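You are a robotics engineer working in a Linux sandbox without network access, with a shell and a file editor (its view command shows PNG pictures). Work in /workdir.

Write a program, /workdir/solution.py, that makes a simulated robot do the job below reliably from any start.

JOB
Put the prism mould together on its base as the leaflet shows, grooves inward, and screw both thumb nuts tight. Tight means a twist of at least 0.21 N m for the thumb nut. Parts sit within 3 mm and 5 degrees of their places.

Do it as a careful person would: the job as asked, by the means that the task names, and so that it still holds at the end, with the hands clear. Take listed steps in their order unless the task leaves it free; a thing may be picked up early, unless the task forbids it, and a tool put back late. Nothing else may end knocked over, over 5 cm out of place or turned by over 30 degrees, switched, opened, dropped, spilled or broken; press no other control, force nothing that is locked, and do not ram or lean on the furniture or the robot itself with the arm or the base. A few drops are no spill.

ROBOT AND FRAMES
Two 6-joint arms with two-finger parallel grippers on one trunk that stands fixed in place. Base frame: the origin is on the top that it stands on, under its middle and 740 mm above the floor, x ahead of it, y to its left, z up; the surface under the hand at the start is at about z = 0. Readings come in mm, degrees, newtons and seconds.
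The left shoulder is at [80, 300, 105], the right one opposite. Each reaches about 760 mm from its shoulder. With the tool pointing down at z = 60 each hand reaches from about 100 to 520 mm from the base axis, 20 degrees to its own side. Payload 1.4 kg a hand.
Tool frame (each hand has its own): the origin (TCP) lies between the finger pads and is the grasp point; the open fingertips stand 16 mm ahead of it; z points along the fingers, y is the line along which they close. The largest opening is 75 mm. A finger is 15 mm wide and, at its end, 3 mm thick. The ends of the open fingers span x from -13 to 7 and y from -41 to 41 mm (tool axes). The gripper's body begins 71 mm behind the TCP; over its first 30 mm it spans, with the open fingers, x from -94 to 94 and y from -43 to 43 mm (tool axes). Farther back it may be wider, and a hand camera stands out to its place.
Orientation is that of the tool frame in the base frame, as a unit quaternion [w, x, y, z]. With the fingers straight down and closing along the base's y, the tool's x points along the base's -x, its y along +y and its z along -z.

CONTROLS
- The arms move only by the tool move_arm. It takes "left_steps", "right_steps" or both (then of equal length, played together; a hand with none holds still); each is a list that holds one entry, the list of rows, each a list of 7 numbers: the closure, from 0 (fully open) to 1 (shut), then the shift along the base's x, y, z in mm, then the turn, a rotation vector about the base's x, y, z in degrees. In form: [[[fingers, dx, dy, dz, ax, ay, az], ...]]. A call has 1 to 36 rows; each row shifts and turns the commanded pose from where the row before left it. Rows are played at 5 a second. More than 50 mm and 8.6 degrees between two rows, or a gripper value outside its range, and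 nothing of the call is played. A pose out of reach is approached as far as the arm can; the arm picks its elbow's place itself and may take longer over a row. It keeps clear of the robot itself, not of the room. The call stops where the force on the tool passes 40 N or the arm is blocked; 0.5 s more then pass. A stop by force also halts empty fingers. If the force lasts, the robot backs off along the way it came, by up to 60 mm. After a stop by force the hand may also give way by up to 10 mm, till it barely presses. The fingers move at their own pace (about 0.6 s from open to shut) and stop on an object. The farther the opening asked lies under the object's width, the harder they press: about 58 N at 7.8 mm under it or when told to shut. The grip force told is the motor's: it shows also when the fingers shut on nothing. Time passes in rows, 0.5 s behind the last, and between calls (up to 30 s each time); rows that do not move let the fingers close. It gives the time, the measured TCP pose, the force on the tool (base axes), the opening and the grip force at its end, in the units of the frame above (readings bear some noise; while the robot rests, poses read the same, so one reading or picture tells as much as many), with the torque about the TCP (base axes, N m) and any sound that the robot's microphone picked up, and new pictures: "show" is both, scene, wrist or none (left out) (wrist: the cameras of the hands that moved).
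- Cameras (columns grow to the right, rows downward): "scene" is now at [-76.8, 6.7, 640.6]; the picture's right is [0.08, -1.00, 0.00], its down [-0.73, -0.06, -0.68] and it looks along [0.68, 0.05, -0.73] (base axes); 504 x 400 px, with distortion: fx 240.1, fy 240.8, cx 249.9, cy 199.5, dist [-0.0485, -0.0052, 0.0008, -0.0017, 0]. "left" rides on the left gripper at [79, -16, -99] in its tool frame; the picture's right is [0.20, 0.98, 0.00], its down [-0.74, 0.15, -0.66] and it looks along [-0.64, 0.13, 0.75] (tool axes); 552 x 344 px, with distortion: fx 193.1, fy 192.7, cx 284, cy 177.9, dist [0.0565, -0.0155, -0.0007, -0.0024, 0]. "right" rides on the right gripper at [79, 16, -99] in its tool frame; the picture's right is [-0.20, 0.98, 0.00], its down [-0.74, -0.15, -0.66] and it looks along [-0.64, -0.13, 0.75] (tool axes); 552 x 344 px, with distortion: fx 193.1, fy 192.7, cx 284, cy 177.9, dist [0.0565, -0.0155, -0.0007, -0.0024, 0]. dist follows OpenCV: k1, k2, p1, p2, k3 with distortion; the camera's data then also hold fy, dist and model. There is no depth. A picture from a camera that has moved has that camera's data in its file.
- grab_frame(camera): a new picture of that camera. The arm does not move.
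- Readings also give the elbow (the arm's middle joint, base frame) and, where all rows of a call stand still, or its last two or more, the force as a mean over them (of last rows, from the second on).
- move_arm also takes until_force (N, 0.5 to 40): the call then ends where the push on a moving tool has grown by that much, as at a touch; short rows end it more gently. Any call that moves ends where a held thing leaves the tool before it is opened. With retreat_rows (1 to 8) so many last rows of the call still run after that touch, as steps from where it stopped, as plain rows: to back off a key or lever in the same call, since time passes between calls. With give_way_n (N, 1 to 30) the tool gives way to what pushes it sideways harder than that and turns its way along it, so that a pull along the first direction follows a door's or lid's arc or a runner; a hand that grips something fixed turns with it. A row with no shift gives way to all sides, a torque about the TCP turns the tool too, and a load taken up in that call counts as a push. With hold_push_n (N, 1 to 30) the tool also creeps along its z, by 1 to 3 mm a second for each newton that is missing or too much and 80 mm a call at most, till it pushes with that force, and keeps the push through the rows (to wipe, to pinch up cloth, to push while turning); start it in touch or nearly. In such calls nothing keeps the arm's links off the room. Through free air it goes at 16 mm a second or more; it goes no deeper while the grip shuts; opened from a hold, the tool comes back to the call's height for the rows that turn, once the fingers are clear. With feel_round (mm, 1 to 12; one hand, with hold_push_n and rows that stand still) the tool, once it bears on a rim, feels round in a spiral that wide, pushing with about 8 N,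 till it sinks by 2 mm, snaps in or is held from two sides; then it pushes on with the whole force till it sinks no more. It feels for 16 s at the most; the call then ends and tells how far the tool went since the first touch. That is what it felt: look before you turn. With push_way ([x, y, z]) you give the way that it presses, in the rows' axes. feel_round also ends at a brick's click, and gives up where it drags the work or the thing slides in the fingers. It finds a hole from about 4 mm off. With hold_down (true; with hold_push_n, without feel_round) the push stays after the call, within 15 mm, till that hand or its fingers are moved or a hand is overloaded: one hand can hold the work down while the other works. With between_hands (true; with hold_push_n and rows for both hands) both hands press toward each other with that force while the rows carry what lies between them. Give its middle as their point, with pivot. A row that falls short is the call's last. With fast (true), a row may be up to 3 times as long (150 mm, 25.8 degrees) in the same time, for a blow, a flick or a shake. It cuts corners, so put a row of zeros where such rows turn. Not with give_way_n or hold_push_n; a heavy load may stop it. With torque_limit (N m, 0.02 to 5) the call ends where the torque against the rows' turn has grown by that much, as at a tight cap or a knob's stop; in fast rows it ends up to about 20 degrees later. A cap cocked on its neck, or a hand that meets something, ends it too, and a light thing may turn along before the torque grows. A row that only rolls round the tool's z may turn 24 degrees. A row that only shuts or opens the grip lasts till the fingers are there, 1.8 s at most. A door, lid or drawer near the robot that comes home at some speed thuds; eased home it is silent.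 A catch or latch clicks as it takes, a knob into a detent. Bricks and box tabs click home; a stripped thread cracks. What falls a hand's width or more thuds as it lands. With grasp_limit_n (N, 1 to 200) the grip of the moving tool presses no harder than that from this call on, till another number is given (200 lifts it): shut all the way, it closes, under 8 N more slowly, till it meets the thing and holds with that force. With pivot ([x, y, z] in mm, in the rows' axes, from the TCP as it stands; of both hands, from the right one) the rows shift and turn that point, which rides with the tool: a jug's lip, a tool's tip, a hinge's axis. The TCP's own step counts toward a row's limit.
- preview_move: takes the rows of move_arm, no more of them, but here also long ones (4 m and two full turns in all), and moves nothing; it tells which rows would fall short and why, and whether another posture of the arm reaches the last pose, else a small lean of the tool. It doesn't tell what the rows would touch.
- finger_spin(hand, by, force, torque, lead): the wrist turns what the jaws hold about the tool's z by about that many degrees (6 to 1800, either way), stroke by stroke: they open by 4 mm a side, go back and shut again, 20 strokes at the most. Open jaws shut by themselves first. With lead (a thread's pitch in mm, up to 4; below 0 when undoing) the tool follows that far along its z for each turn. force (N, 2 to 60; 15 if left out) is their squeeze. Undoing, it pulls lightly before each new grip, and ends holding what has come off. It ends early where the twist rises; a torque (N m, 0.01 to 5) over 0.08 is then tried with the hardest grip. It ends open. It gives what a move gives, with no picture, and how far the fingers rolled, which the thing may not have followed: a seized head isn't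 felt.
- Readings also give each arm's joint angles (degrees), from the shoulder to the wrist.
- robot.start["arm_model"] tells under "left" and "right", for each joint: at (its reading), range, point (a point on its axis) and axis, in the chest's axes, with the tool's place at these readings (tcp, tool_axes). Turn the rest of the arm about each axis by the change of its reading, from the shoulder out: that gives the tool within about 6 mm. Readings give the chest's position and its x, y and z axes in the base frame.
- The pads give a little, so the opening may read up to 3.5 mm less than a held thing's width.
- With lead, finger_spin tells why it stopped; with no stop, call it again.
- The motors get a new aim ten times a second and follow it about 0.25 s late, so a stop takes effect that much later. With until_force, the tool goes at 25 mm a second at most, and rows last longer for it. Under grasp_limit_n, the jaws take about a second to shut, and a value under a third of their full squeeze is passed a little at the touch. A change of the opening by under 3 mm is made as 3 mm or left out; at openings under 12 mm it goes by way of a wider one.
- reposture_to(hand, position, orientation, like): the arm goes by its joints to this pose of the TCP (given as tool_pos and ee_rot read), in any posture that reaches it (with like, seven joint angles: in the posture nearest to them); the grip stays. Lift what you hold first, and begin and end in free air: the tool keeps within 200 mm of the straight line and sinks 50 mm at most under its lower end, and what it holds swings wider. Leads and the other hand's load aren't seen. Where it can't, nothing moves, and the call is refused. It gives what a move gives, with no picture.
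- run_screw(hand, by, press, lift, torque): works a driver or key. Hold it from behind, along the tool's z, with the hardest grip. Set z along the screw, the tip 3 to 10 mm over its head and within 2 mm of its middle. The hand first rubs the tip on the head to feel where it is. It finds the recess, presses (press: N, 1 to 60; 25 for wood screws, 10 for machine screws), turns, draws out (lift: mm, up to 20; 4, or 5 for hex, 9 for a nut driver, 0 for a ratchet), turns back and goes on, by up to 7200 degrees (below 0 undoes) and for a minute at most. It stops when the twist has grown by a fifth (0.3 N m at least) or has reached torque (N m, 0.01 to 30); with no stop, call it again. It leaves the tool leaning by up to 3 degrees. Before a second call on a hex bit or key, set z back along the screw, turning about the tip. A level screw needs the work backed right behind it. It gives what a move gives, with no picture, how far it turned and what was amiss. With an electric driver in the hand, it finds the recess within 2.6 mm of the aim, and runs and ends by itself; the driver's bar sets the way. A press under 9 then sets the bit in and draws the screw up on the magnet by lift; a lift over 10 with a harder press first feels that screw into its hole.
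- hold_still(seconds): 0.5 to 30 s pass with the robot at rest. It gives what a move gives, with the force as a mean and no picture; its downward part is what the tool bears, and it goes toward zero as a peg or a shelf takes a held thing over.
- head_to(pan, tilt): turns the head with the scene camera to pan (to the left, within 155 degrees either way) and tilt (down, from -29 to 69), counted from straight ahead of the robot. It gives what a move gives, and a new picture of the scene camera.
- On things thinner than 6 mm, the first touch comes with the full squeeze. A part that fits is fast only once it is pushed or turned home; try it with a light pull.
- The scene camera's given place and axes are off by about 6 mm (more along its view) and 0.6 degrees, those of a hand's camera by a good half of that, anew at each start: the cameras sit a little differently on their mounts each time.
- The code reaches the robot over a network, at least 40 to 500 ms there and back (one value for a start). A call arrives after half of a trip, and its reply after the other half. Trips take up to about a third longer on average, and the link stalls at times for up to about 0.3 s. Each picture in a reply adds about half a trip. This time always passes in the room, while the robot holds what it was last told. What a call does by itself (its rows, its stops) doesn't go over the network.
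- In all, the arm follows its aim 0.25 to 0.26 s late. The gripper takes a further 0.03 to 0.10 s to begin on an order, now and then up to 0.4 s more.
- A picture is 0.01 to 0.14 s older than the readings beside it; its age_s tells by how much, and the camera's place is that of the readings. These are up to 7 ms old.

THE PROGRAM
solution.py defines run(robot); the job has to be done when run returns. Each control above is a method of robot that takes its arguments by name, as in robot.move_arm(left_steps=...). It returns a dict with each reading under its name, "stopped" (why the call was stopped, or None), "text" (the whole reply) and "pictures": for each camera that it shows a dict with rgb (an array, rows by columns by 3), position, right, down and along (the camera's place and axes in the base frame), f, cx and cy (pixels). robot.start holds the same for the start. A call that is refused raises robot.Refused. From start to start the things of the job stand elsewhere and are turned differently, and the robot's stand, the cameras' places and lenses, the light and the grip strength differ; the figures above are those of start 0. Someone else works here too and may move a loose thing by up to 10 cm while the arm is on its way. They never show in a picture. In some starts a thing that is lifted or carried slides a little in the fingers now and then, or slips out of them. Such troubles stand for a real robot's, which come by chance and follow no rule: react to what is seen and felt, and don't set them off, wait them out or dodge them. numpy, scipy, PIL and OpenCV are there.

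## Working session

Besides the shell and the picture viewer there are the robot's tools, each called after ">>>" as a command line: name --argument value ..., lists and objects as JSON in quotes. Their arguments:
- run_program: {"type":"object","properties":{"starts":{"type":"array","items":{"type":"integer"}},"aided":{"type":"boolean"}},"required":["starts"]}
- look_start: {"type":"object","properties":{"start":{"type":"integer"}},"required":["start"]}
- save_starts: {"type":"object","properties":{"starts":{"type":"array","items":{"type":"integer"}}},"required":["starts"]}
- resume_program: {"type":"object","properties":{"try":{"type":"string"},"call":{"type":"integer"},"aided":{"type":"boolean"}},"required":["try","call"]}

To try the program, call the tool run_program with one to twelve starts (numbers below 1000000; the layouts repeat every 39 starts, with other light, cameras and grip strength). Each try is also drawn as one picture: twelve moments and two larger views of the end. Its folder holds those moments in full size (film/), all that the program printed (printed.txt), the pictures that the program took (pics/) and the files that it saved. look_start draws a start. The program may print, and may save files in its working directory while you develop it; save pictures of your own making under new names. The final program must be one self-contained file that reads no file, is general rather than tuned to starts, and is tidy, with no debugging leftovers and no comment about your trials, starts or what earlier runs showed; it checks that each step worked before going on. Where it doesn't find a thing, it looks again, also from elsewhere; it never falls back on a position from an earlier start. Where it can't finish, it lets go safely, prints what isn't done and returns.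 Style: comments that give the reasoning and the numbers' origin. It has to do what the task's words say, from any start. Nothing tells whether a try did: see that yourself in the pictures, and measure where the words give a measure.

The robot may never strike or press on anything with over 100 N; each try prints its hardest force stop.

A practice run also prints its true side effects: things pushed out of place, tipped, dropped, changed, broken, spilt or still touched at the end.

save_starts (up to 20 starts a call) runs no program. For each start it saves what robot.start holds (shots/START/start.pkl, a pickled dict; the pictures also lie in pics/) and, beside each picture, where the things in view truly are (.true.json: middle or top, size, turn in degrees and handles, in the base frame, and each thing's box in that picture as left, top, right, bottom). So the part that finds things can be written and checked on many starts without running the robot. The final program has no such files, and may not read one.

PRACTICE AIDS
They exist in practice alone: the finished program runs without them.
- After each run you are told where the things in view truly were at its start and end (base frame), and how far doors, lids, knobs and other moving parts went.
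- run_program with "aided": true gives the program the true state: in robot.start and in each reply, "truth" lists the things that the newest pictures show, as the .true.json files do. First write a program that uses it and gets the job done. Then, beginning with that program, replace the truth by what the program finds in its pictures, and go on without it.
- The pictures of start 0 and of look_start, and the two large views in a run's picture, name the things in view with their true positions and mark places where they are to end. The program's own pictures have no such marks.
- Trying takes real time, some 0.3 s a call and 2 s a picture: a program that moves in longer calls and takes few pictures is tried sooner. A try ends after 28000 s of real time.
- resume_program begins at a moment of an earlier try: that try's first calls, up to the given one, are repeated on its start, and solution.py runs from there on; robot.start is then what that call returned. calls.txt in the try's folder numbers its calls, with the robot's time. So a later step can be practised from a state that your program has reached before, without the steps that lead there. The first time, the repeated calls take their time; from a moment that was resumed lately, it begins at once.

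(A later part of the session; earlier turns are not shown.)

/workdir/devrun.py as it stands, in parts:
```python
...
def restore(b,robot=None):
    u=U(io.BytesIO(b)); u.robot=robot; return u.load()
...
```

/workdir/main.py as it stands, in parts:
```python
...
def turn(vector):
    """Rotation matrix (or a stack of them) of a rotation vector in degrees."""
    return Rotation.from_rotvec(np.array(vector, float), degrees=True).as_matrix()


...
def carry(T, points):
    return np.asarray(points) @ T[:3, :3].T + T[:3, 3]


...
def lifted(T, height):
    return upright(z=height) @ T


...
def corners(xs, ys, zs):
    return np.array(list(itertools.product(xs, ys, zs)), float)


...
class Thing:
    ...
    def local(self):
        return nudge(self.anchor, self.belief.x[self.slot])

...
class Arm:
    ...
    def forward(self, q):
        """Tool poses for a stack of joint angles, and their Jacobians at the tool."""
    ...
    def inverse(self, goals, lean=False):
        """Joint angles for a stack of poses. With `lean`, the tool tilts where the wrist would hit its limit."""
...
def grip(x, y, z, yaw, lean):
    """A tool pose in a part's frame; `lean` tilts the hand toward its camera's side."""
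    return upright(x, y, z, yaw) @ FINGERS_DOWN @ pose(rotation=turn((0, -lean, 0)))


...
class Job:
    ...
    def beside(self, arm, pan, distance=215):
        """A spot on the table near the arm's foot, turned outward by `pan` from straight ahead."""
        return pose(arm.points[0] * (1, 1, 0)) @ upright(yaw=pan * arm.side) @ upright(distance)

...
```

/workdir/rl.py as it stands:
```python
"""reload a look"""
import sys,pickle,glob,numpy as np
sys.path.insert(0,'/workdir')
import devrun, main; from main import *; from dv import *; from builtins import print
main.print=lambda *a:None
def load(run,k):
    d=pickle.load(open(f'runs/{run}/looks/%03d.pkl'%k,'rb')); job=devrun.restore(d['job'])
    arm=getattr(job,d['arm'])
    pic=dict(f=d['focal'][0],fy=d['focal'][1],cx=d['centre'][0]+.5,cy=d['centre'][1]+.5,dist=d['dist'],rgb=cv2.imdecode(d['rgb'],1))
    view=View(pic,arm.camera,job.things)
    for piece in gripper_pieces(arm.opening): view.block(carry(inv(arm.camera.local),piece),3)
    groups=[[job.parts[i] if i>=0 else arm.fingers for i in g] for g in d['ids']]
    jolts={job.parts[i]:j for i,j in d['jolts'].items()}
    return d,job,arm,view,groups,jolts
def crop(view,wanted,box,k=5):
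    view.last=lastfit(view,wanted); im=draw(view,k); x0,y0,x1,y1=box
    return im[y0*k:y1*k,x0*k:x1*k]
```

```bash
cd /workdir; python - <<'E'
import pickle,itertools,re
M=pickle.load(open('runs/029_start19/map.pkl','rb'))
for k,g in itertools.groupby(M,lambda m:m[:2]):
    print(k,' '.join('%d:%d%s'%(m[2],m[3],'B' if 'body' in m[4] else 'j' if 'joint' in m[4] else '?' if m[4] else '') for m in g))
E
cat > t51.py <<'E'
from rl import *
d=pickle.load(open('runs/026_start18/looks/047.pkl','rb')); job=devrun.restore(d['job']); arm=job.right
housing = carry(arm.camera.local, corners((-21, 21), (-21, 21), (-25, 0)))
h=np.unique(ConvexHull(housing).equations.round(3), axis=0)
for q in ([-22.2,-20.3,131.2,74.9,89.1,2.9],[-21.7,-1.4,130.6,73.1,89.8,1.1],[-22.1,-21.3,130.3,77,89.2,.5],[-9,-6,134,52,92,1]):
    T=arm.forward(np.array(q))[0][0]; print(T[:3,3].round(),norm(T[:2,3]-arm.points[0,:2]).round(),T[:3,2].round(2),carry(T,housing).mean(0).round(),[round(float((carry(inv(T),np.array([[*arm.points[0,:2],z]]))@h[:,:3].T+h[:,3]).max())) for z in (40,70,100,130,160)])
E
python t51.py
```

```text
(0, 0) 20:165B 50:149B 80:123B 110:96B 140:80j 180:192j
(0, 45) 20:128B 50:117B 80:101B 110:101B 140:91j 180:202j
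(0, 90) 20:128B 50:128B 80:117B 110:107B 140:117j 180:224j
(0, -90) 20:133B 50:133B 80:123B 110:112B 140:117j 180:224j
(0, 110) 20:139B 50:139B 80:128B 110:112B 140:133j 180:240j
(20, 0) 20:202B 50:197B 80:176B 110:144B 140:75 180:85j
(20, 45) 20:133B 50:128B 80:112B 110:96B 140:80j 180:117j
(20, 90) 20:133B 50:133B 80:123B 110:112B 140:144j 180:240j
(20, -90) 20:133B 50:133B 80:123B 110:112B 140:144j 180:240j
(20, 110) 20:139B 50:133B 80:123B 110:133j 140:218j 180:240j
(40, 0) 20:208B 50:218B 80:218B 110:202B 140:170B 180:75
(40, 45) 20:192B 50:139B 80:128B 110:107j 140:117j 180:133j
(40, 90) 20:160j 50:160j 80:155j 110:165j 140:234j 180:240j
(40, -90) 20:160j 50:160j 80:155j 110:165j 140:234j 180:240j
(40, 110) 20:240j 50:240j 80:240j 110:240j 140:240j 180:240j
(-20, 0) 20:123B 50:107B 80:96B 110:75 140:240j 180:240j
(-20, 45) 20:123B 50:107B 80:96B 110:101B 140:240j 180:240j
(-20, 90) 20:123B 50:123B 80:117B 110:107B 140:139j 180:240j
(-20, -90) 20:128B 50:128B 80:117B 110:107B 140:139j 180:240j
(-20, 110) 20:128B 50:139B 80:128B 110:117B 140:133j 180:197j
[ 164. -337.   87.] 111.0 [-0.09  0.05 -0.99] [ 108. -292.  199.] [99, 81, 64, 47, 29]
[ 162. -339.   55.] 109.0 [-0.35  0.14 -0.93] [ 137. -308.  183.] [102, 82, 72, 62, 52]
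[ 160. -337.   93.] 106.0 [-0.09  0.05 -0.99] [ 102. -295.  206.] [106, 83, 66, 49, 32]
[ 235. -333.   24.] 178.0 [-0.01 -0.03 -1.  ] [ 159. -298.  128.] [106, 86, 67, 49, 71]
```

```bash
cd /workdir; cat > t52.py <<'E'
from rl import *
d=pickle.load(open('runs/026_start18/looks/047.pkl','rb')); job=devrun.restore(d['job']); arm=job.right
M=[m for m in pickle.load(open('runs/029_start19/map.pkl','rb')) if 'body' in m[4]]
def seg(q):
    pan=turn(arm.axes[0]*(q[0]-arm.home[0])); s=arm.points[0]+pan@(arm.points[1]-arm.points[0])
    return s,pan@turn(arm.axes[1]*(q[1]-arm.home[1]))@(arm.points[2]-arm.points[1])
print(arm.camera.local[:3,3])
for lean,yaw,z,R,_ in M:
    T=lifted(job.beside(arm,20,R-2.6),z)@grip(0,0,0,yaw,lean); q=arm.inverse(T[None])[0]; s,u=seg(q); out=[]
    for p in (arm.camera.local[:3,3],(0,0,-85),(0,0,-40),(-60,0,-85),(0,0,-140)):
        P=carry(T,p); t=np.clip((P-s)@u/(u@u),0,1); out.append('%3d(%.1f)'%(norm(P-s-t*u),t))
    print(lean,yaw,z,round(R),q.round()[1:4],*out)
E
python t52.py
```

```text
[ 73.1   15.97 -95.44]
0 0 20 166 [ -9. 138.  52.]  72(0.0) 143(0.0) 149(0.0) 203(0.0) 149(0.1)
0 0 50 150 [-16. 135.  60.]  64(0.1) 130(0.0) 127(0.0) 189(0.0) 145(0.2)
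0 0 80 123 [-24. 133.  70.]  55(0.2) 116(0.1) 101(0.0) 171(0.0) 138(0.2)
0 0 110 97 [-30. 130.  80.]  54(0.3) 109(0.2)  86(0.0) 161(0.0) 137(0.3)
0 45 20 128 [-21. 146.  55.]  62(0.0) 106(0.0) 115(0.0) 153(0.0) 118(0.1)
0 45 50 118 [-26. 142.  65.]  63(0.1) 100(0.0)  96(0.0) 146(0.0) 123(0.1)
0 45 80 102 [-31. 137.  74.]  63(0.2)  99(0.0)  81(0.0) 141(0.0) 127(0.2)
0 45 110 102 [-31. 131.  81.]  74(0.3) 114(0.1)  91(0.0) 156(0.0) 142(0.3)
0 90 20 128 [-29. 150.  59.] 121(0.0) 107(0.0) 116(0.0) 119(0.0) 120(0.0)
0 90 50 128 [-31. 144.  67.] 127(0.0) 111(0.0) 108(0.0) 123(0.0) 135(0.1)
0 90 80 118 [-34. 139.  76.] 129(0.1) 113(0.0)  97(0.0) 125(0.0) 143(0.2)
0 90 110 107 [-36. 133.  84.] 133(0.2) 121(0.1)  97(0.0) 134(0.1) 153(0.3)
0 -90 20 134 [-27. 149.  58.] 151(0.0) 112(0.0) 121(0.0) 124(0.0) 125(0.0)
0 -90 50 134 [-30. 143.  66.] 156(0.0) 116(0.0) 113(0.0) 127(0.0) 139(0.1)
0 -90 80 123 [-33. 138.  75.] 158(0.1) 118(0.0) 103(0.0) 129(0.0) 146(0.2)
0 -90 110 112 [-35. 132.  83.] 162(0.2) 125(0.1) 102(0.0) 137(0.1) 156(0.3)
0 110 20 139 [-30. 151.  60.] 151(0.0) 117(0.0) 125(0.0) 109(0.0) 129(0.0)
0 110 50 139 [-32. 145.  68.] 156(0.0) 121(0.0) 118(0.0) 113(0.0) 144(0.1)
0 110 80 128 [-36. 139.  76.] 158(0.0) 123(0.0) 108(0.0) 116(0.0) 153(0.1)
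0 110 110 112 [-39. 134.  85.] 159(0.2) 127(0.1) 102(0.0) 123(0.1) 160(0.2)
20 0 20 203 [-21. 146.  35.]  82(0.0) 151(0.0) 173(0.0) 208(0.0) 140(0.0)
20 0 50 198 [-25. 141.  44.]  75(0.0) 147(0.0) 162(0.0) 207(0.0) 147(0.1)
20 0 80 176 [-32. 137.  54.]  67(0.0) 136(0.0) 140(0.0) 196(0.0) 146(0.1)
20 0 110 144 [-39. 134.  66.]  62(0.2) 125(0.0) 116(0.0) 182(0.0) 143(0.2)
20 45 20 134 [-38. 153.  52.]  68(0.0)  92(0.0) 112(0.0) 133(0.0)  95(0.0)
20 45 50 128 [-41. 147.  61.]  63(0.0)  90(0.0)  98(0.0) 134(0.0) 109(0.0)
20 45 80 112 [-45. 141.  71.]  68(0.1)  90(0.0)  81(0.0) 134(0.0) 120(0.1)
20 45 110 97 [-47. 135.  80.]  77(0.2) 100(0.1)  77(0.0) 142(0.0) 132(0.2)
20 90 20 134 [-29. 149.  62.] 138(0.0) 114(0.0) 121(0.0) 116(0.0) 128(0.0)
20 90 50 134 [-31. 143.  70.] 137(0.0) 117(0.0) 113(0.0) 123(0.0) 142(0.0)
20 90 80 123 [-34. 137.  79.] 136(0.0) 117(0.0) 102(0.0) 129(0.0) 150(0.1)
20 90 110 112 [-36. 131.  87.] 141(0.0) 125(0.1) 100(0.0) 137(0.1) 160(0.2)
20 -90 20 134 [-29. 149.  62.] 162(0.0) 114(0.0) 121(0.0) 116(0.0) 128(0.0)
20 -90 50 134 [-31. 143.  70.] 161(0.0) 117(0.0) 113(0.0) 123(0.0) 142(0.0)
20 -90 80 123 [-34. 137.  79.] 157(0.0) 117(0.0) 102(0.0) 129(0.0) 150(0.1)
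20 -90 110 112 [-36. 131.  88.] 160(0.0) 125(0.1) 100(0.0) 137(0.1) 160(0.2)
20 110 20 139 [-23. 146.  66.] 169(0.0) 129(0.0) 130(0.0) 111(0.0) 147(0.0)
20 110 50 134 [-27. 141.  75.] 164(0.0) 126(0.0) 117(0.0) 115(0.0) 154(0.0)
20 110 80 123 [-30. 136.  84.] 160(0.0) 126(0.0) 106(0.0) 119(0.1) 161(0.1)
40 0 20 208 [-42. 162.  21.]  91(0.0) 132(0.0) 168(0.0) 177(0.0)  98(0.0)
40 0 50 219 [-41. 154.  27.]  85(0.0) 141(0.0) 172(0.0) 193(0.0) 118(0.0)
40 0 80 219 [-42. 148.  34.]  80(0.0) 147(0.0) 170(0.0) 203(0.0) 134(0.0)
40 0 110 203 [-46. 142.  44.]  71(0.0) 143(0.0) 158(0.0) 203(0.0) 143(0.0)
40 0 140 171 [-52. 136.  56.]  69(0.0) 137(0.0) 139(0.0) 196(0.0) 148(0.2)
40 45 20 192 [-30. 154.  37.] 116(0.0) 137(0.0) 162(0.0) 165(0.0) 123(0.0)
40 45 50 139 [-45. 152.  62.]  72(0.0)  86(0.0) 104(0.0) 123(0.0)  93(0.0)
40 45 80 128 [-46. 145.  73.]  62(0.0)  85(0.0)  91(0.0) 130(0.0) 107(0.0)
-20 0 20 123 [  3. 134.  63.]  64(0.1) 129(0.0) 123(0.0) 187(0.0) 145(0.2)
-20 0 50 107 [ -4. 133.  71.]  55(0.2) 115(0.1)  99(0.0) 170(0.0) 137(0.3)
-20 0 80 97 [ -9. 130.  79.]  54(0.3) 110(0.1)  88(0.0) 162(0.0) 137(0.3)
-20 45 20 123 [ -1. 138.  62.]  68(0.1) 123(0.0) 121(0.0) 172(0.0) 139(0.2)
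-20 45 50 107 [ -8. 137.  70.]  59(0.2) 109(0.0)  97(0.0) 155(0.0) 132(0.2)
-20 45 80 97 [-13. 133.  79.]  58(0.3) 106(0.1)  86(0.0) 149(0.0) 133(0.3)
-20 45 110 102 [-14. 127.  86.]  70(0.4) 119(0.2)  97(0.1) 161(0.1) 146(0.4)
-20 90 20 123 [-14. 148.  59.] 103(0.1) 106(0.0) 115(0.0) 130(0.0) 118(0.1)
-20 90 50 123 [-18. 143.  68.] 108(0.2) 109(0.0) 106(0.0) 127(0.0) 128(0.2)
-20 90 80 118 [-22. 138.  76.] 111(0.3) 113(0.1) 100(0.0) 128(0.0) 136(0.2)
-20 90 110 107 [-25. 133.  85.] 110(0.4) 116(0.2)  98(0.0) 131(0.0) 142(0.3)
-20 -90 20 128 [-13. 148.  58.] 137(0.0) 111(0.0) 119(0.0) 134(0.0) 123(0.1)
-20 -90 50 128 [-17. 143.  67.] 143(0.1) 114(0.0) 111(0.0) 132(0.0) 132(0.2)
-20 -90 80 118 [-22. 138.  76.] 141(0.2) 113(0.1) 100(0.0) 128(0.0) 136(0.2)
-20 -90 110 107 [-25. 133.  85.] 140(0.3) 116(0.2)  98(0.0) 131(0.0) 142(0.3)
-20 110 20 128 [-23. 154.  58.] 124(0.0) 102(0.0) 117(0.0) 108(0.0) 110(0.0)
-20 110 50 139 [-25. 147.  66.] 139(0.1) 115(0.0) 118(0.0) 114(0.0) 131(0.1)
-20 110 80 128 [-29. 142.  75.] 138(0.2) 116(0.0) 107(0.0) 111(0.0) 137(0.2)
-20 110 110 118 [-31. 136.  85.] 138(0.3) 120(0.1) 106(0.0) 116(0.0) 145(0.3)
```

```bash
cd /workdir; cat > t53.py <<'E'
import json,glob,numpy as np,pickle,os,re
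for s in range(39):
    T={}
    for f in glob.glob(f'shots/{s}/**/*.true.json',recursive=True):
        j=json.load(open(f)); 
        for t in (j if isinstance(j,list) else j.get('things',j)):
            if isinstance(t,dict) and 'centre' in t: T[(t['name'],tuple(t['centre']))]=t
    tr=[t for t in T.values() if t['name']=='hopper tray']; tl=[t for t in T.values() if t['name']=='wall tray']
    n={k:sum(k in t['name'].split()[-1] for t in T.values()) for k in('wall','plate','hopper','collar','nut')}
    odd=[(t['name'].split()[-1],[int(c) for c in t['centre']],int(t['yaw'])) for t in T.values() if t['name'].split()[-1] in n and int(t['yaw']) not in(-90,0)]
    b=[t for t in T.values() if t['name'].endswith('base')][0]
    print(s,'base',[int(c) for c in b['centre'][:2]],int(b['yaw']+90),'trayx',int(tr[0]['centre'][0]) if tr else None,odd,{k:v for k,v in n.items() if v!=dict(wall=4,plate=2,hopper=1,collar=2,nut=2)[k]})
E
python t53.py; grep -l "TIGHT" runs/02[2-8]*/dev.txt | sed 's/runs.//; s/.dev.txt//' | tr '\n' ' '
```

```text
0 base [336, 44] -1 trayx 345 [] {}
1 base [311, 82] -3 trayx 295 [('wall', [393, 361, 24], -98)] {}
2 base [307, 91] 1 trayx 295 [] {}
3 base [282, 79] -2 trayx 295 [('collar', [225, -143, 16], 59)] {}
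4 base [315, 49] -3 trayx 345 [('collar', [287, -206, 16], 167)] {}
5 base [311, 51] -2 trayx 345 [] {}
6 base [311, 48] 2 trayx 345 [('collar', [273, -197, 16], 28)] {}
7 base [282, 86] 0 trayx 295 [('collar', [242, -122, 16], -67)] {}
8 base [306, 47] 1 trayx 345 [('wall', [381, 304, 24], 102)] {}
9 base [268, 83] -5 trayx 295 [('collar', [227, -112, 16], 35)] {}
10 base [277, 86] -7 trayx 295 [('collar', [234, -116, 16], 134)] {}
11 base [309, 38] 3 trayx 345 [] {}
12 base [279, 81] 1 trayx 295 [('wall', [405, 405, 24], -95)] {}
13 base [312, 48] 2 trayx 345 [('wall', [435, 314, 24], -94)] {}
14 base [323, 77] -3 trayx 345 [] {}
15 base [347, 81] 5 trayx 345 [] {}
16 base [311, 37] -6 trayx 345 [] {}
17 base [315, 79] 1 trayx 295 [] {}
18 base [359, 44] -4 trayx 345 [] {}
19 base [324, 52] 0 trayx 345 [('wall', [448, 301, 24], -86)] {'nut': 1}
20 base [363, 43] -3 trayx 345 [] {}
21 base [350, 49] 2 trayx 345 [('collar', [295, -179, 16], 95)] {}
22 base [264, 89] -7 trayx 295 [] {}
23 base [338, 54] -1 trayx 345 [('collar', [289, -205, 16], -69)] {}
24 base [272, 82] 4 trayx 295 [('collar', [233, -159, 16], -173)] {}
25 base [288, 78] 2 trayx 295 [('collar', [233, -157, 16], 93)] {}
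26 base [271, 80] -5 trayx 295 [('wall', [389, 413, 24], -106)] {}
27 base [344, 29] -4 trayx 345 [] {}
28 base [322, 34] -4 trayx 345 [('wall', [347, 356, 24], 92), ('collar', [270, -195, 16], -92)] {}
29 base [327, 52] -4 trayx 345 [] {}
30 base [277, 91] -9 trayx 295 [('collar', [233, -149, 16], 66)] {}
31 base [319, 51] -3 trayx 345 [] {}
32 base [307, 48] 6 trayx 345 [('collar', [296, -194, 16], 146)] {}
33 base [338, 49] 5 trayx 345 [('collar', [293, -176, 16], -139)] {}
34 base [325, 49] 1 trayx 345 [('collar', [288, -165, 16], 160)] {}
35 base [303, 55] -1 trayx 345 [('wall', [445, 359, 24], 72), ('collar', [278, -205, 16], 30)] {}
36 base [346, 41] -3 trayx 345 [] {}
37 base [288, 78] 2 trayx 295 [('wall', [404, 362, 24], -79)] {}
38 base [331, 41] -1 trayx 345 [('wall', [432, 360, 24], 91)] {}
024_start49 024_start51 024_start52 024_start53 024_start54 024_start55 024_start56 028_start59 028_start60 028_start61 028_start62 028_start63 
```

```bash
cd /workdir; ls; wc -l src/*.py; cat src/d_arm.py
```

```text
__pycache__
build.sh
collect.py
dev.py
dev_stub.py
devrun.py
dropdata.py
drops.pkl
droptest.py
ds.py
dv.py
e1.py
e2.py
e3.py
e4.py
e5.py
ed.py
ef.py
ev.py
exp.py
kin.py
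main.py
mock.py
mock2.py
mock3.py
mods.py
off.py
old
ov.py
pics
probe.py
rl.py
runs
sh.py
shots
sm.sh
solution.py
src
start0
t1.py
t10.py
t11.py
t12.py
t2.py
t20.py
t21.py
t22.py
t23.py
t24.py
t25.py
t26.py
t27.py
t28.py
t29.py
t3.py
t30.py
t31.py
t32.py
t33.py
t34.py
t35.py
t36.py
t37.py
t38.py
t39.py
t4.py
t40.py
t41.py
t42.py
t43.py
t44.py
t45.py
t46.py
t47.py
t48.py
t49.py
t5.py
t50.py
t51.py
t52.py
t53.py
t6.py
t7.py
t8.py
t9.py
tidy.py
tl.py
topple.py
v
z.py
    80 src/a_geometry.py
   257 src/b_shapes.py
   364 src/c_vision.py
   121 src/ca_search.py
   311 src/d_arm.py
   841 src/f_job.py
  1974 total

# ---------------------------------------------------------------------------- the arms

JOINTS = [0, 1, 3, 4, 5, 6]     # the third of the seven joint readings is a dummy
SHOULDER, ELBOW, WRIST = 1, 2, 3        # pitch joints; the wrist's limit bounds the reach with fingers down
NO_LOAD = np.zeros(3), 0.0      # centre in tool axes, weight in newtons


class Arm:
    """One arm: where its tool truly is, and how to get it to a true pose in spite of its friction."""

    # Per joint, from comparing readings with pictures of the base.
    OFFSET = (0.8, 0.8, 1.2, 3.0, 3.0, 2.5)             # spread of the constant reading errors
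    WANDER = np.array([0.05, 0.06, 0.08, 0.12, 0.12, 0.12])      # the part that changes with posture
    FLEX = np.array([0.47, 0.08, 0.02, 0.11, 0.08, 0.11])        # share of its lag that the reading doesn't show
    FRICTION = (0.55, 1.3, 1.1, 0.8, 0.85, 0.65)        # how far a moving joint trails its aim
    STICTION = np.array([0.15, 0.5, 0.4, 0.4, 0.25, 0.2])       # a shorter step may not break it loose
    COMPLIANCE = np.array([0.7, 0.7, 0.65, 7, 7.5, 7])  # degrees that it yields to a load of 1 N m

    def __init__(self, robot, name, belief):
        self.robot, self.name, self.belief = robot, name, belief
        start = robot.start
        model, chest = start['arm_model'][name], np.array(start['chest position'])
        self.home, self.range = np.array(model['at'])[JOINTS], np.array(model['range'])[JOINTS]
        self.points, self.axes = np.array(model['point'])[JOINTS] + chest, np.array(model['axis'])[JOINTS]
        self.axes /= norm(self.axes, axis=1, keepdims=True)
        self.home_pose = pose(np.array(model['tcp']) + chest, turn(turn_vector(np.array(model['tool_axes']).T)))
        self.side = np.sign(self.points[0, 1])
        self.clockwise = np.sign(self.axes[5] @ self.home_pose[:3, 2])      # the sense of the last joint

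        self.offset, self.shift = belief.add(self.OFFSET), belief.add((10, 10, 8))
        self.sag, self.flex = belief.add((0.4, 0.4, 0.4)), belief.add((0.05, 0.02, 0.02, 0.03, 0.03, 0.03))
        self.wander = belief.add(self.WANDER)

        self.reading = self.aim = self.read_joints(start)
        self.joints, self.lag = self.reading, np.zeros(6)
        self.opening, self.closure = start[name + '_grip_width'], 0.0
        self.held, self.load, self.idle_twist = None, NO_LOAD, 0.1
        # A joint rests anywhere in a band about its aim. Its middle and half width are learnt on the way.
        self.band = np.c_[np.zeros(6), self.FRICTION]
        self.band_doubt = np.tile(np.diag([0.2 ** 2, 0.2 ** 2]), (6, 1, 1))

        mount = inv(self.read_pose(start)) @ camera_pose(start['pictures'][name])
        self.camera = Thing(belief, 'camera', mount, (3.3, 2.2, 3.3, 0.3, 0.3, 0.3), self)
        self.fingers = Thing(belief, 'fingers', np.eye(4), np.zeros(6), self, finger_shape(np.sign(mount[1, 3])))

    # ---- kinematics

    def forward(self, q):
        """Tool poses for a stack of joint angles, and their Jacobians at the tool."""
        q = np.atleast_2d(q)
        R, p = np.tile(np.eye(3), (len(q), 1, 1)), np.zeros((len(q), 3))
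        points, axes = [], []
        for point, axis, angle in zip(self.points, self.axes, (q - self.home).T):
            points.append(R @ point + p)
            axes.append(R @ axis)
            R = R @ turn(np.outer(angle, axis))
            p = points[-1] - R @ point
        T = np.tile(np.eye(4), (len(q), 1, 1))
        T[:, :3, :3], T[:, :3, 3] = R @ self.home_pose[:3, :3], R @ self.home_pose[:3, 3] + p
        axes, levers = np.stack(axes, 2), T[:, :3, 3:] - np.stack(points, 2)
        return T, np.concatenate([np.cross(axes, levers, axis=1) * RAD, axes], 1)

    def guess(self, goals):
        """Rough joint angles with the elbow up and the wrist not flipped, as the arm stands at the start."""
        wrist = goals[:, :3, 3] - 165 * goals[:, :3, 2] - self.points[0]     # the last two axes meet 165 mm behind the tool
        pan = np.arctan2(wrist[:, 1], wrist[:, 0]) / RAD
        rest = turn(np.outer(-pan, UP)) @ goals[:, :3, :3] @ self.home_pose[:3, :3].T
        q = np.tile(self.home, (len(goals), 1))
        q[:, 0] += pan * self.axes[0, 2]
        q[:, 3:] += Rotation.from_matrix(rest).as_euler('YXZ', degrees=True) * self.axes[(3, 4, 5), (1, 0, 2)]
        return q

    def inverse(self, goals, lean=False):
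        """Joint angles for a stack of poses. With `lean`, the tool tilts where the wrist would hit its limit."""
        q = self.guess(goals)
        for _ in range(40):
            T, J = self.forward(q)
            error = np.c_[goals[:, :3, 3] - T[:, :3, 3], turn_vector(goals[:, :3, :3] @ T[:, :3, :3].transpose(0, 2, 1))]
            step = np.linalg.solve(J, error[..., None])[..., 0]
            if lean:
                way = np.linalg.solve(J, np.c_[np.zeros((len(q), 3)), J[:, 3:, WRIST]][..., None])[..., 0]
                excess = q[:, WRIST] + step[:, WRIST] - self.limits()[WRIST, 1] - self.errors(self.belief.x, q)[:, WRIST] + 0.5
                step -= way * (np.maximum(excess, 0) / way[:, WRIST])[:, None]
            q += step * np.minimum(1, 15 / (np.abs(step).max(1, keepdims=True) + 1e-9))
            if np.abs(step).max() < 2e-3:
                break
        return q

    def limits(self):
        """The robot refuses aims within 2 degrees of a limit, and the aim runs ahead by the friction.

        The elbow stays bent by 30 degrees: nearer to straight, a millimetre of reach takes degrees of turn.
        """
        limits = self.range + (3.8, -3.8)
        limits[ELBOW, 0] = 30
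        return limits

    def weight_levers(self, q):
        """Lever of the hand's weight about the three pitch joints, in units of 300 mm."""
        return self.forward(q)[1][:, 2, 1:4] / (300 * RAD)

    def errors(self, x, q):
        """True joint angles minus `joints`, for a stack of postures."""
        errors = np.tile(x[self.offset] + x[self.wander] + x[self.flex] * self.lag, (len(np.atleast_2d(q)), 1))
        errors[:, 1:4] += x[self.sag] * self.weight_levers(q)
        return errors

    def frame(self, x):
        """The tool's true pose for state x, and how that moves with x (see Thing.frame)."""
        (T,), (J,) = self.forward(self.joints + self.errors(x, self.joints))
        T[:3, 3] += x[self.shift]
        J, G = twist_map(T[:3, 3]) @ J, np.zeros((6, len(x)))
        G[:, self.offset] = G[:, self.wander] = J
        G[:, self.flex], G[:, self.sag] = J * self.lag, J[:, 1:4] * self.weight_levers(self.joints)
        G[:3, self.shift] = np.eye(3)
        return T, G

    @property
    def pose(self):
        return self.frame(self.belief.x)[0]

    def joints_for(self, poses, lean=False):
        """The values of `joints` that put the tool truly at these poses."""
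        x = self.belief.x
        q = self.inverse(pose(-x[self.shift]) @ np.array(poses), lean)
        q[:, 5] = (q[:, 5] + 180) % 360 - 180
        return q - self.errors(x, q)

    def poses_at(self, q):
        return pose(self.belief.x[self.shift]) @ self.forward(q + self.errors(self.belief.x, q))[0]

    def room(self, poses):
        """For each pose, how many degrees the joint nearest to its limit has left (negative: out of reach)."""
        q, limits = self.joints_for(poses), self.limits()
        room = np.minimum(q - limits[:, 0], limits[:, 1] - q).min(1)
        return np.where(norm((self.poses_at(q) - poses)[:, :3, 3], axis=1) < 1, room, -99)

    # ---- readings

    def read_pose(self, reply):
        w, *xyz = reply[self.name + '_ee_rot']
        return pose(reply[self.name + '_tool_pos'], Rotation.from_quat([*xyz, w]).as_matrix())

    def read_joints(self, reply):
        """Joint readings come in steps of 0.1 degrees, 0.7 mm at the tool; the pose reading refines them."""
        q = np.array(reply[self.name + '_joint angles'])[JOINTS]
        (T,), (J,) = self.forward(q)
        return q + np.linalg.solve(J.T @ J + np.eye(6), J.T @ step_between(T, self.read_pose(reply)))

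    def take_in(self, reply):
        self.reply, self.opening = reply, reply[self.name + '_grip_width']
        self.reading = self.read_joints(reply)
        lag = self.reading - self.aim
        joints = self.reading + self.FLEX * lag
        keep = np.exp(-norm(joints - self.joints) / 50)
        jolt = np.hypot(0.01, 0.06 * np.minimum(np.abs(lag - self.lag), 1))
        self.belief.loosen(self.wander, np.hypot(self.WANDER * np.sqrt(1 - keep ** 2), jolt), keep)
        self.band_doubt += np.diag([0.02 ** 2 + (1 - keep) * 0.15 ** 2, 0.01 ** 2 + (1 - keep) * 0.07 ** 2])
        self.joints, self.lag = joints, lag

    def middle(self, q):
        """For a stack of postures, how far from them the aim must lie to carry the load and push no way."""
        T, J = self.forward(q)
        centre, weight = self.load
        lift = J[:, 2] / RAD + np.cross(J[:, 3:].transpose(0, 2, 1), (T[:, :3, :3] @ centre)[:, None])[..., 2]
        return self.band[:, 0] + self.COMPLIANCE * weight * lift / 1000

    def learn_band(self, heading, shortfall):
        """A joint that has just moved freely has stopped at the trailing edge of its band."""
        for j in np.flatnonzero(heading):
            h, P = np.array([1, heading[j]]), self.band_doubt[j]
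            gain = P @ h / (h @ P @ h + 0.13 ** 2)
            self.band[j] += gain * np.clip(shortfall[j], -0.7, 0.7)
            self.band_doubt[j] = P - np.outer(gain, h @ P)

    # ---- moving

    def send(self, aims, rest=1, **options):
        """Plays joint aims as rows of move_arm. Gives False if a torque limit or the arm's reach cut that short."""
        poses, rows = self.forward(np.array([self.aim, *aims]))[0], []
        for a, b in zip(poses, poses[1:]):
            step = step_between(a, b)
            n = int(max(norm(step[:3]) / 48, norm(step[3:]) / 8.3)) + 1      # a row may be 50 mm, 8.6 degrees
            rows += [[self.closure, *(step / n).tolist()]] * n
        rows += [[self.closure, 0, 0, 0, 0, 0, 0]] * rest
        for i in range(0, len(rows), 36):
            reply = self.robot.move_arm(**{self.name + '_steps': [rows[i:i + 36]]}, **options)
            stop = reply['stopped']
            if stop or 'out of reach' in reply['text']:
                print('STOP', self.name, stop, reply[self.name + '_torque'], reply[self.name + '_joint angles'])
                self.find_aim(reply)
                if stop and not ('torque_limit' in options and 'torque' in stop):
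                    raise Trouble(stop)
                return False
        self.aim = aims[-1] if len(aims) else self.aim
        self.take_in(reply)
        return True

    def find_aim(self, reply):
        """After a stop the robot's aim isn't known, so it is set anew to where the arm stands."""
        self.aim = (self.read_joints(reply) + self.band[:, 0]).clip(*(self.range + (2.5, -2.5)).T)
        T = self.forward(self.aim)[0][0]
        *xyz, w = Rotation.from_matrix(T[:3, :3]).as_quat().tolist()
        try:
            reply = self.robot.reposture_to(hand=self.name, position=T[:3, 3].tolist(), orientation=[w, *xyz],
                                            like=reply[self.name + '_joint angles'])
        except self.robot.Refused:      # the robot then aims at where it was stopped
            self.aim = self.read_joints(reply)
        self.take_in(reply)

    def follow(self, path, free=True, **options):
        """Leads the joints along `path`, aiming ahead of each by its friction.

        A joint left at the edge of its band slips on later, so in `free` air the aim ends in the middle.
        """
        start = at = turned_at = self.joints
        heading, aims = np.zeros(6), []
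        for q, middle in zip(path, self.middle(np.array(path))):
            way = np.where(np.abs(q - at) > 0.02, np.sign(q - at), 0)
            turned_at = np.where(way * heading < 0, at, turned_at)
            heading, at = np.where(way, way, heading), np.where(way, q, at)
            aims.append(at + middle + heading * self.band[:, 1])
        aims += [aims[-1]] + [at + middle] * free
        done = self.send(np.clip(aims, *(self.range + (2.2, -2.2)).T), rest=0, **options)
        if not done and norm((self.forward(at)[0] - self.forward(self.joints)[0])[0, :3, 3]) > 15:
            raise Trouble('a pose is out of reach')
        if done and free:
            moved = np.abs(at - turned_at) > np.where(turned_at == start, self.STICTION, 0.45)
            self.learn_band(heading * moved, at - self.joints)
        self.last = at - start, at - self.joints
        return done

    def line(self, start, goal, speed):
        """Joint angles along a straight line between two true poses."""
        step = step_between(start, goal)
        return self.joints_for([nudge(start, step * u) for u in easing(max(norm(step[:3]), 4 * norm(step[3:])), speed)], True)

    def swing(self, start, goal, speed):
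        """Joint angles between two true poses, each joint turning evenly, so none passes its limit."""
        a, b = self.joints_for([start, goal], True)
        return a + np.outer(easing(np.max(np.abs(b - a) * (6, 6, 6, 4, 4, 4)), speed), b - a)

    def move(self, goal, speed=100.0, free=True):
        return self.follow(self.line(self.pose, goal, speed), free)

    def inch(self, goal, point, reach, hover, tolerance):
        """A short move after which `sink` would take `point` (tool axes) exactly where `goal` puts it.

        Friction makes every joint that is set moving stop about 0.1 degrees off, so only those are
        moved that gain more than they risk. `reach` is how far the load sticks out from the point.
        Gives False, without moving, if that is so within `tolerance` at about `hover` above the goal.
        """
        wanted, J = self.joints_for([goal], True)[0] - self.joints, self.jacobian(point)
        sideways = (J - np.outer(J[:, SHOULDER], J[2] / J[2, SHOULDER])) * np.c_[[1, 1, 0, 0.5, 0.5, 0.05 + reach * RAD]]
        best, lowest = np.zeros(6), norm(sideways @ wanted) ** 2
        if lowest > tolerance ** 2:
            lowest = np.inf
            for chosen in map(np.array, itertools.product((False, True), repeat=6)):
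                if chosen.any() and not chosen[SHOULDER]:
                    step = np.zeros(6)
                    step[chosen] = np.linalg.lstsq(sideways[:, chosen], sideways @ wanted, rcond=None)[0]
                    cost = norm(sideways @ (wanted - step)) ** 2 + norm(sideways * chosen * np.hypot(0.1, 0.04 * step)) ** 2
                    if cost < lowest and step[WRIST] <= max(self.limits()[WRIST, 1] - self.joints[WRIST], 0):
                        best, lowest = step, cost
        too_low = hover - J[2] @ (best - wanted)
        if abs(too_low) > 2:
            best[SHOULDER] = too_low / J[2, SHOULDER]
        if best.any():
            # A step too short to break a joint loose gets a run-up.
            run_up = self.joints - np.sign(best) * 0.5 * (np.abs(best) < self.STICTION)
            self.follow([run_up] * (2 if (run_up != self.joints).any() else 0) + [self.joints + best / 2, self.joints + best])
        return bool(best.any())

    def sink(self, point, depth):
        """Lowers `point` by the shoulder alone: however that joint sticks and slips, the way is the same."""
        step = np.eye(6)[SHOULDER] * -depth / self.jacobian(point)[2, SHOULDER]
        self.follow(self.joints + np.outer((0.25, 0.5, 0.75, 1), step), free=False)

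    def twist(self):
        """The clockwise torque, in N m, that the hand is read to exert about the vertical."""
        return self.reply[self.name + '_torque'][2]

    def jacobian(self, point):
        (T,), (J,) = self.forward(self.joints)
        return np.vstack([J[:3] + np.cross(J[3:].T, T[:3, :3] @ point).T * RAD, J[3:]])

    def picture(self):
        """A picture from the hand's camera, with readings of the same moment."""
        reply = self.robot.move_arm(show='wrist', **{self.name + '_steps': [[[self.closure, 0, 0, 0, 0, 0, 0]]]})
        self.take_in(reply)
        return reply['pictures'][self.name]

    def relax(self):
        """Moves the aim to the middle of the band, so that the arm neither creeps nor pushes."""
        self.send(self.joints + self.middle(self.joints), rest=0)

    def set_opening(self, opening, **options):
        self.closure = float(np.clip(1 - opening / FULL_OPENING, 0, 1))
        self.send([], rest=2, **options)


def camera_pose(picture):
    return pose(picture['position'], turn(turn_vector(np.c_[picture['right'], picture['down'], picture['along']])))


def easing(length, speed):
    """Shares of a way, one for each row of 0.2 s, that start and end gently."""
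    n = int(np.ceil(length / (0.2 * speed) * 1.3 + 0.01))
    u = np.arange(1, n + 1) / n
    return u - 0.5 * np.sin(2 * np.pi * u) / (2 * np.pi)
```

```bash
cd /workdir; cat src/a_geometry.py; cat t52.py
```

```text
"""Assembles the prism mould: end plates, walls, hopper, collars, thumb nuts (the leaflet's order).

The parts fit with about 1.5 mm of lead-in, while the arms' readings are off by several
millimetres and degrees. So one Kalman filter holds the errors of both arms and cameras and the
pose of every part, and each picture corrects it by matching the parts' edges. All moves are
planned in that corrected frame. Units are mm and degrees throughout.
"""
import itertools
from collections import namedtuple
from functools import partial

import cv2
import numpy as np
from scipy.optimize import linear_sum_assignment
from scipy.spatial import ConvexHull
from scipy.spatial.transform import Rotation

RAD = np.pi / 180
inv = np.linalg.inv
norm = np.linalg.norm


class Trouble(Exception):
    """A step has not worked; the message says what was seen or felt."""


# ---------------------------------------------------------------------------- rigid motions

def turn(vector):
    """Rotation matrix (or a stack of them) of a rotation vector in degrees."""
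    return Rotation.from_rotvec(np.array(vector, float), degrees=True).as_matrix()


def turn_vector(matrix):
    return Rotation.from_matrix(matrix).as_rotvec(degrees=True)


def pose(position=(0, 0, 0), rotation=np.eye(3)):
    T = np.eye(4)
    T[:3, :3], T[:3, 3] = rotation, position
    return T


def upright(x=0.0, y=0.0, z=0.0, yaw=0.0):
    return pose((x, y, z), turn((0, 0, yaw)))


def yaw_of(T):
    return np.arctan2(T[1, 0], T[0, 0]) / RAD


def carry(T, points):
    return np.asarray(points) @ T[:3, :3].T + T[:3, 3]


def nudge(T, step):
    """T shifted by step[:3] and turned about its own origin by step[3:], in its parent's axes."""
    return pose(T[:3, 3] + step[:3], turn(step[3:]) @ T[:3, :3])


def step_between(A, B):
    """The step for which nudge(A, step) is B."""
    return np.r_[B[:3, 3] - A[:3, 3], turn_vector(B[:3, :3] @ A[:3, :3].T)]


def lifted(T, height):
    return upright(z=height) @ T


def twist_map(origin, axes=np.eye(3)):
    """Maps a small step about `origin`, in `axes`, to the same motion about the world's origin."""
    return np.block([[axes, np.cross(origin, axes.T).T * RAD], [np.zeros((3, 3)), axes]])


def corners(xs, ys, zs):
    return np.array(list(itertools.product(xs, ys, zs)), float)


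FINGERS_DOWN = pose(rotation=np.diag([-1.0, 1.0, -1.0]))

from rl import *
d=pickle.load(open('runs/026_start18/looks/047.pkl','rb')); job=devrun.restore(d['job']); arm=job.right
M=[m for m in pickle.load(open('runs/029_start19/map.pkl','rb')) if 'body' in m[4]]
def seg(q):
    pan=turn(arm.axes[0]*(q[0]-arm.home[0])); s=arm.points[0]+pan@(arm.points[1]-arm.points[0])
    return s,pan@turn(arm.axes[1]*(q[1]-arm.home[1]))@(arm.points[2]-arm.points[1])
print(arm.camera.local[:3,3])
for lean,yaw,z,R,_ in M:
    T=lifted(job.beside(arm,20,R-2.6),z)@grip(0,0,0,yaw,lean); q=arm.inverse(T[None])[0]; s,u=seg(q); out=[]
    for p in (arm.camera.local[:3,3],(0,0,-85),(0,0,-40),(-60,0,-85),(0,0,-140)):
        P=carry(T,p); t=np.clip((P-s)@u/(u@u),0,1); out.append('%3d(%.1f)'%(norm(P-s-t*u),t))
    print(lean,yaw,z,round(R),q.round()[1:4],*out)
```

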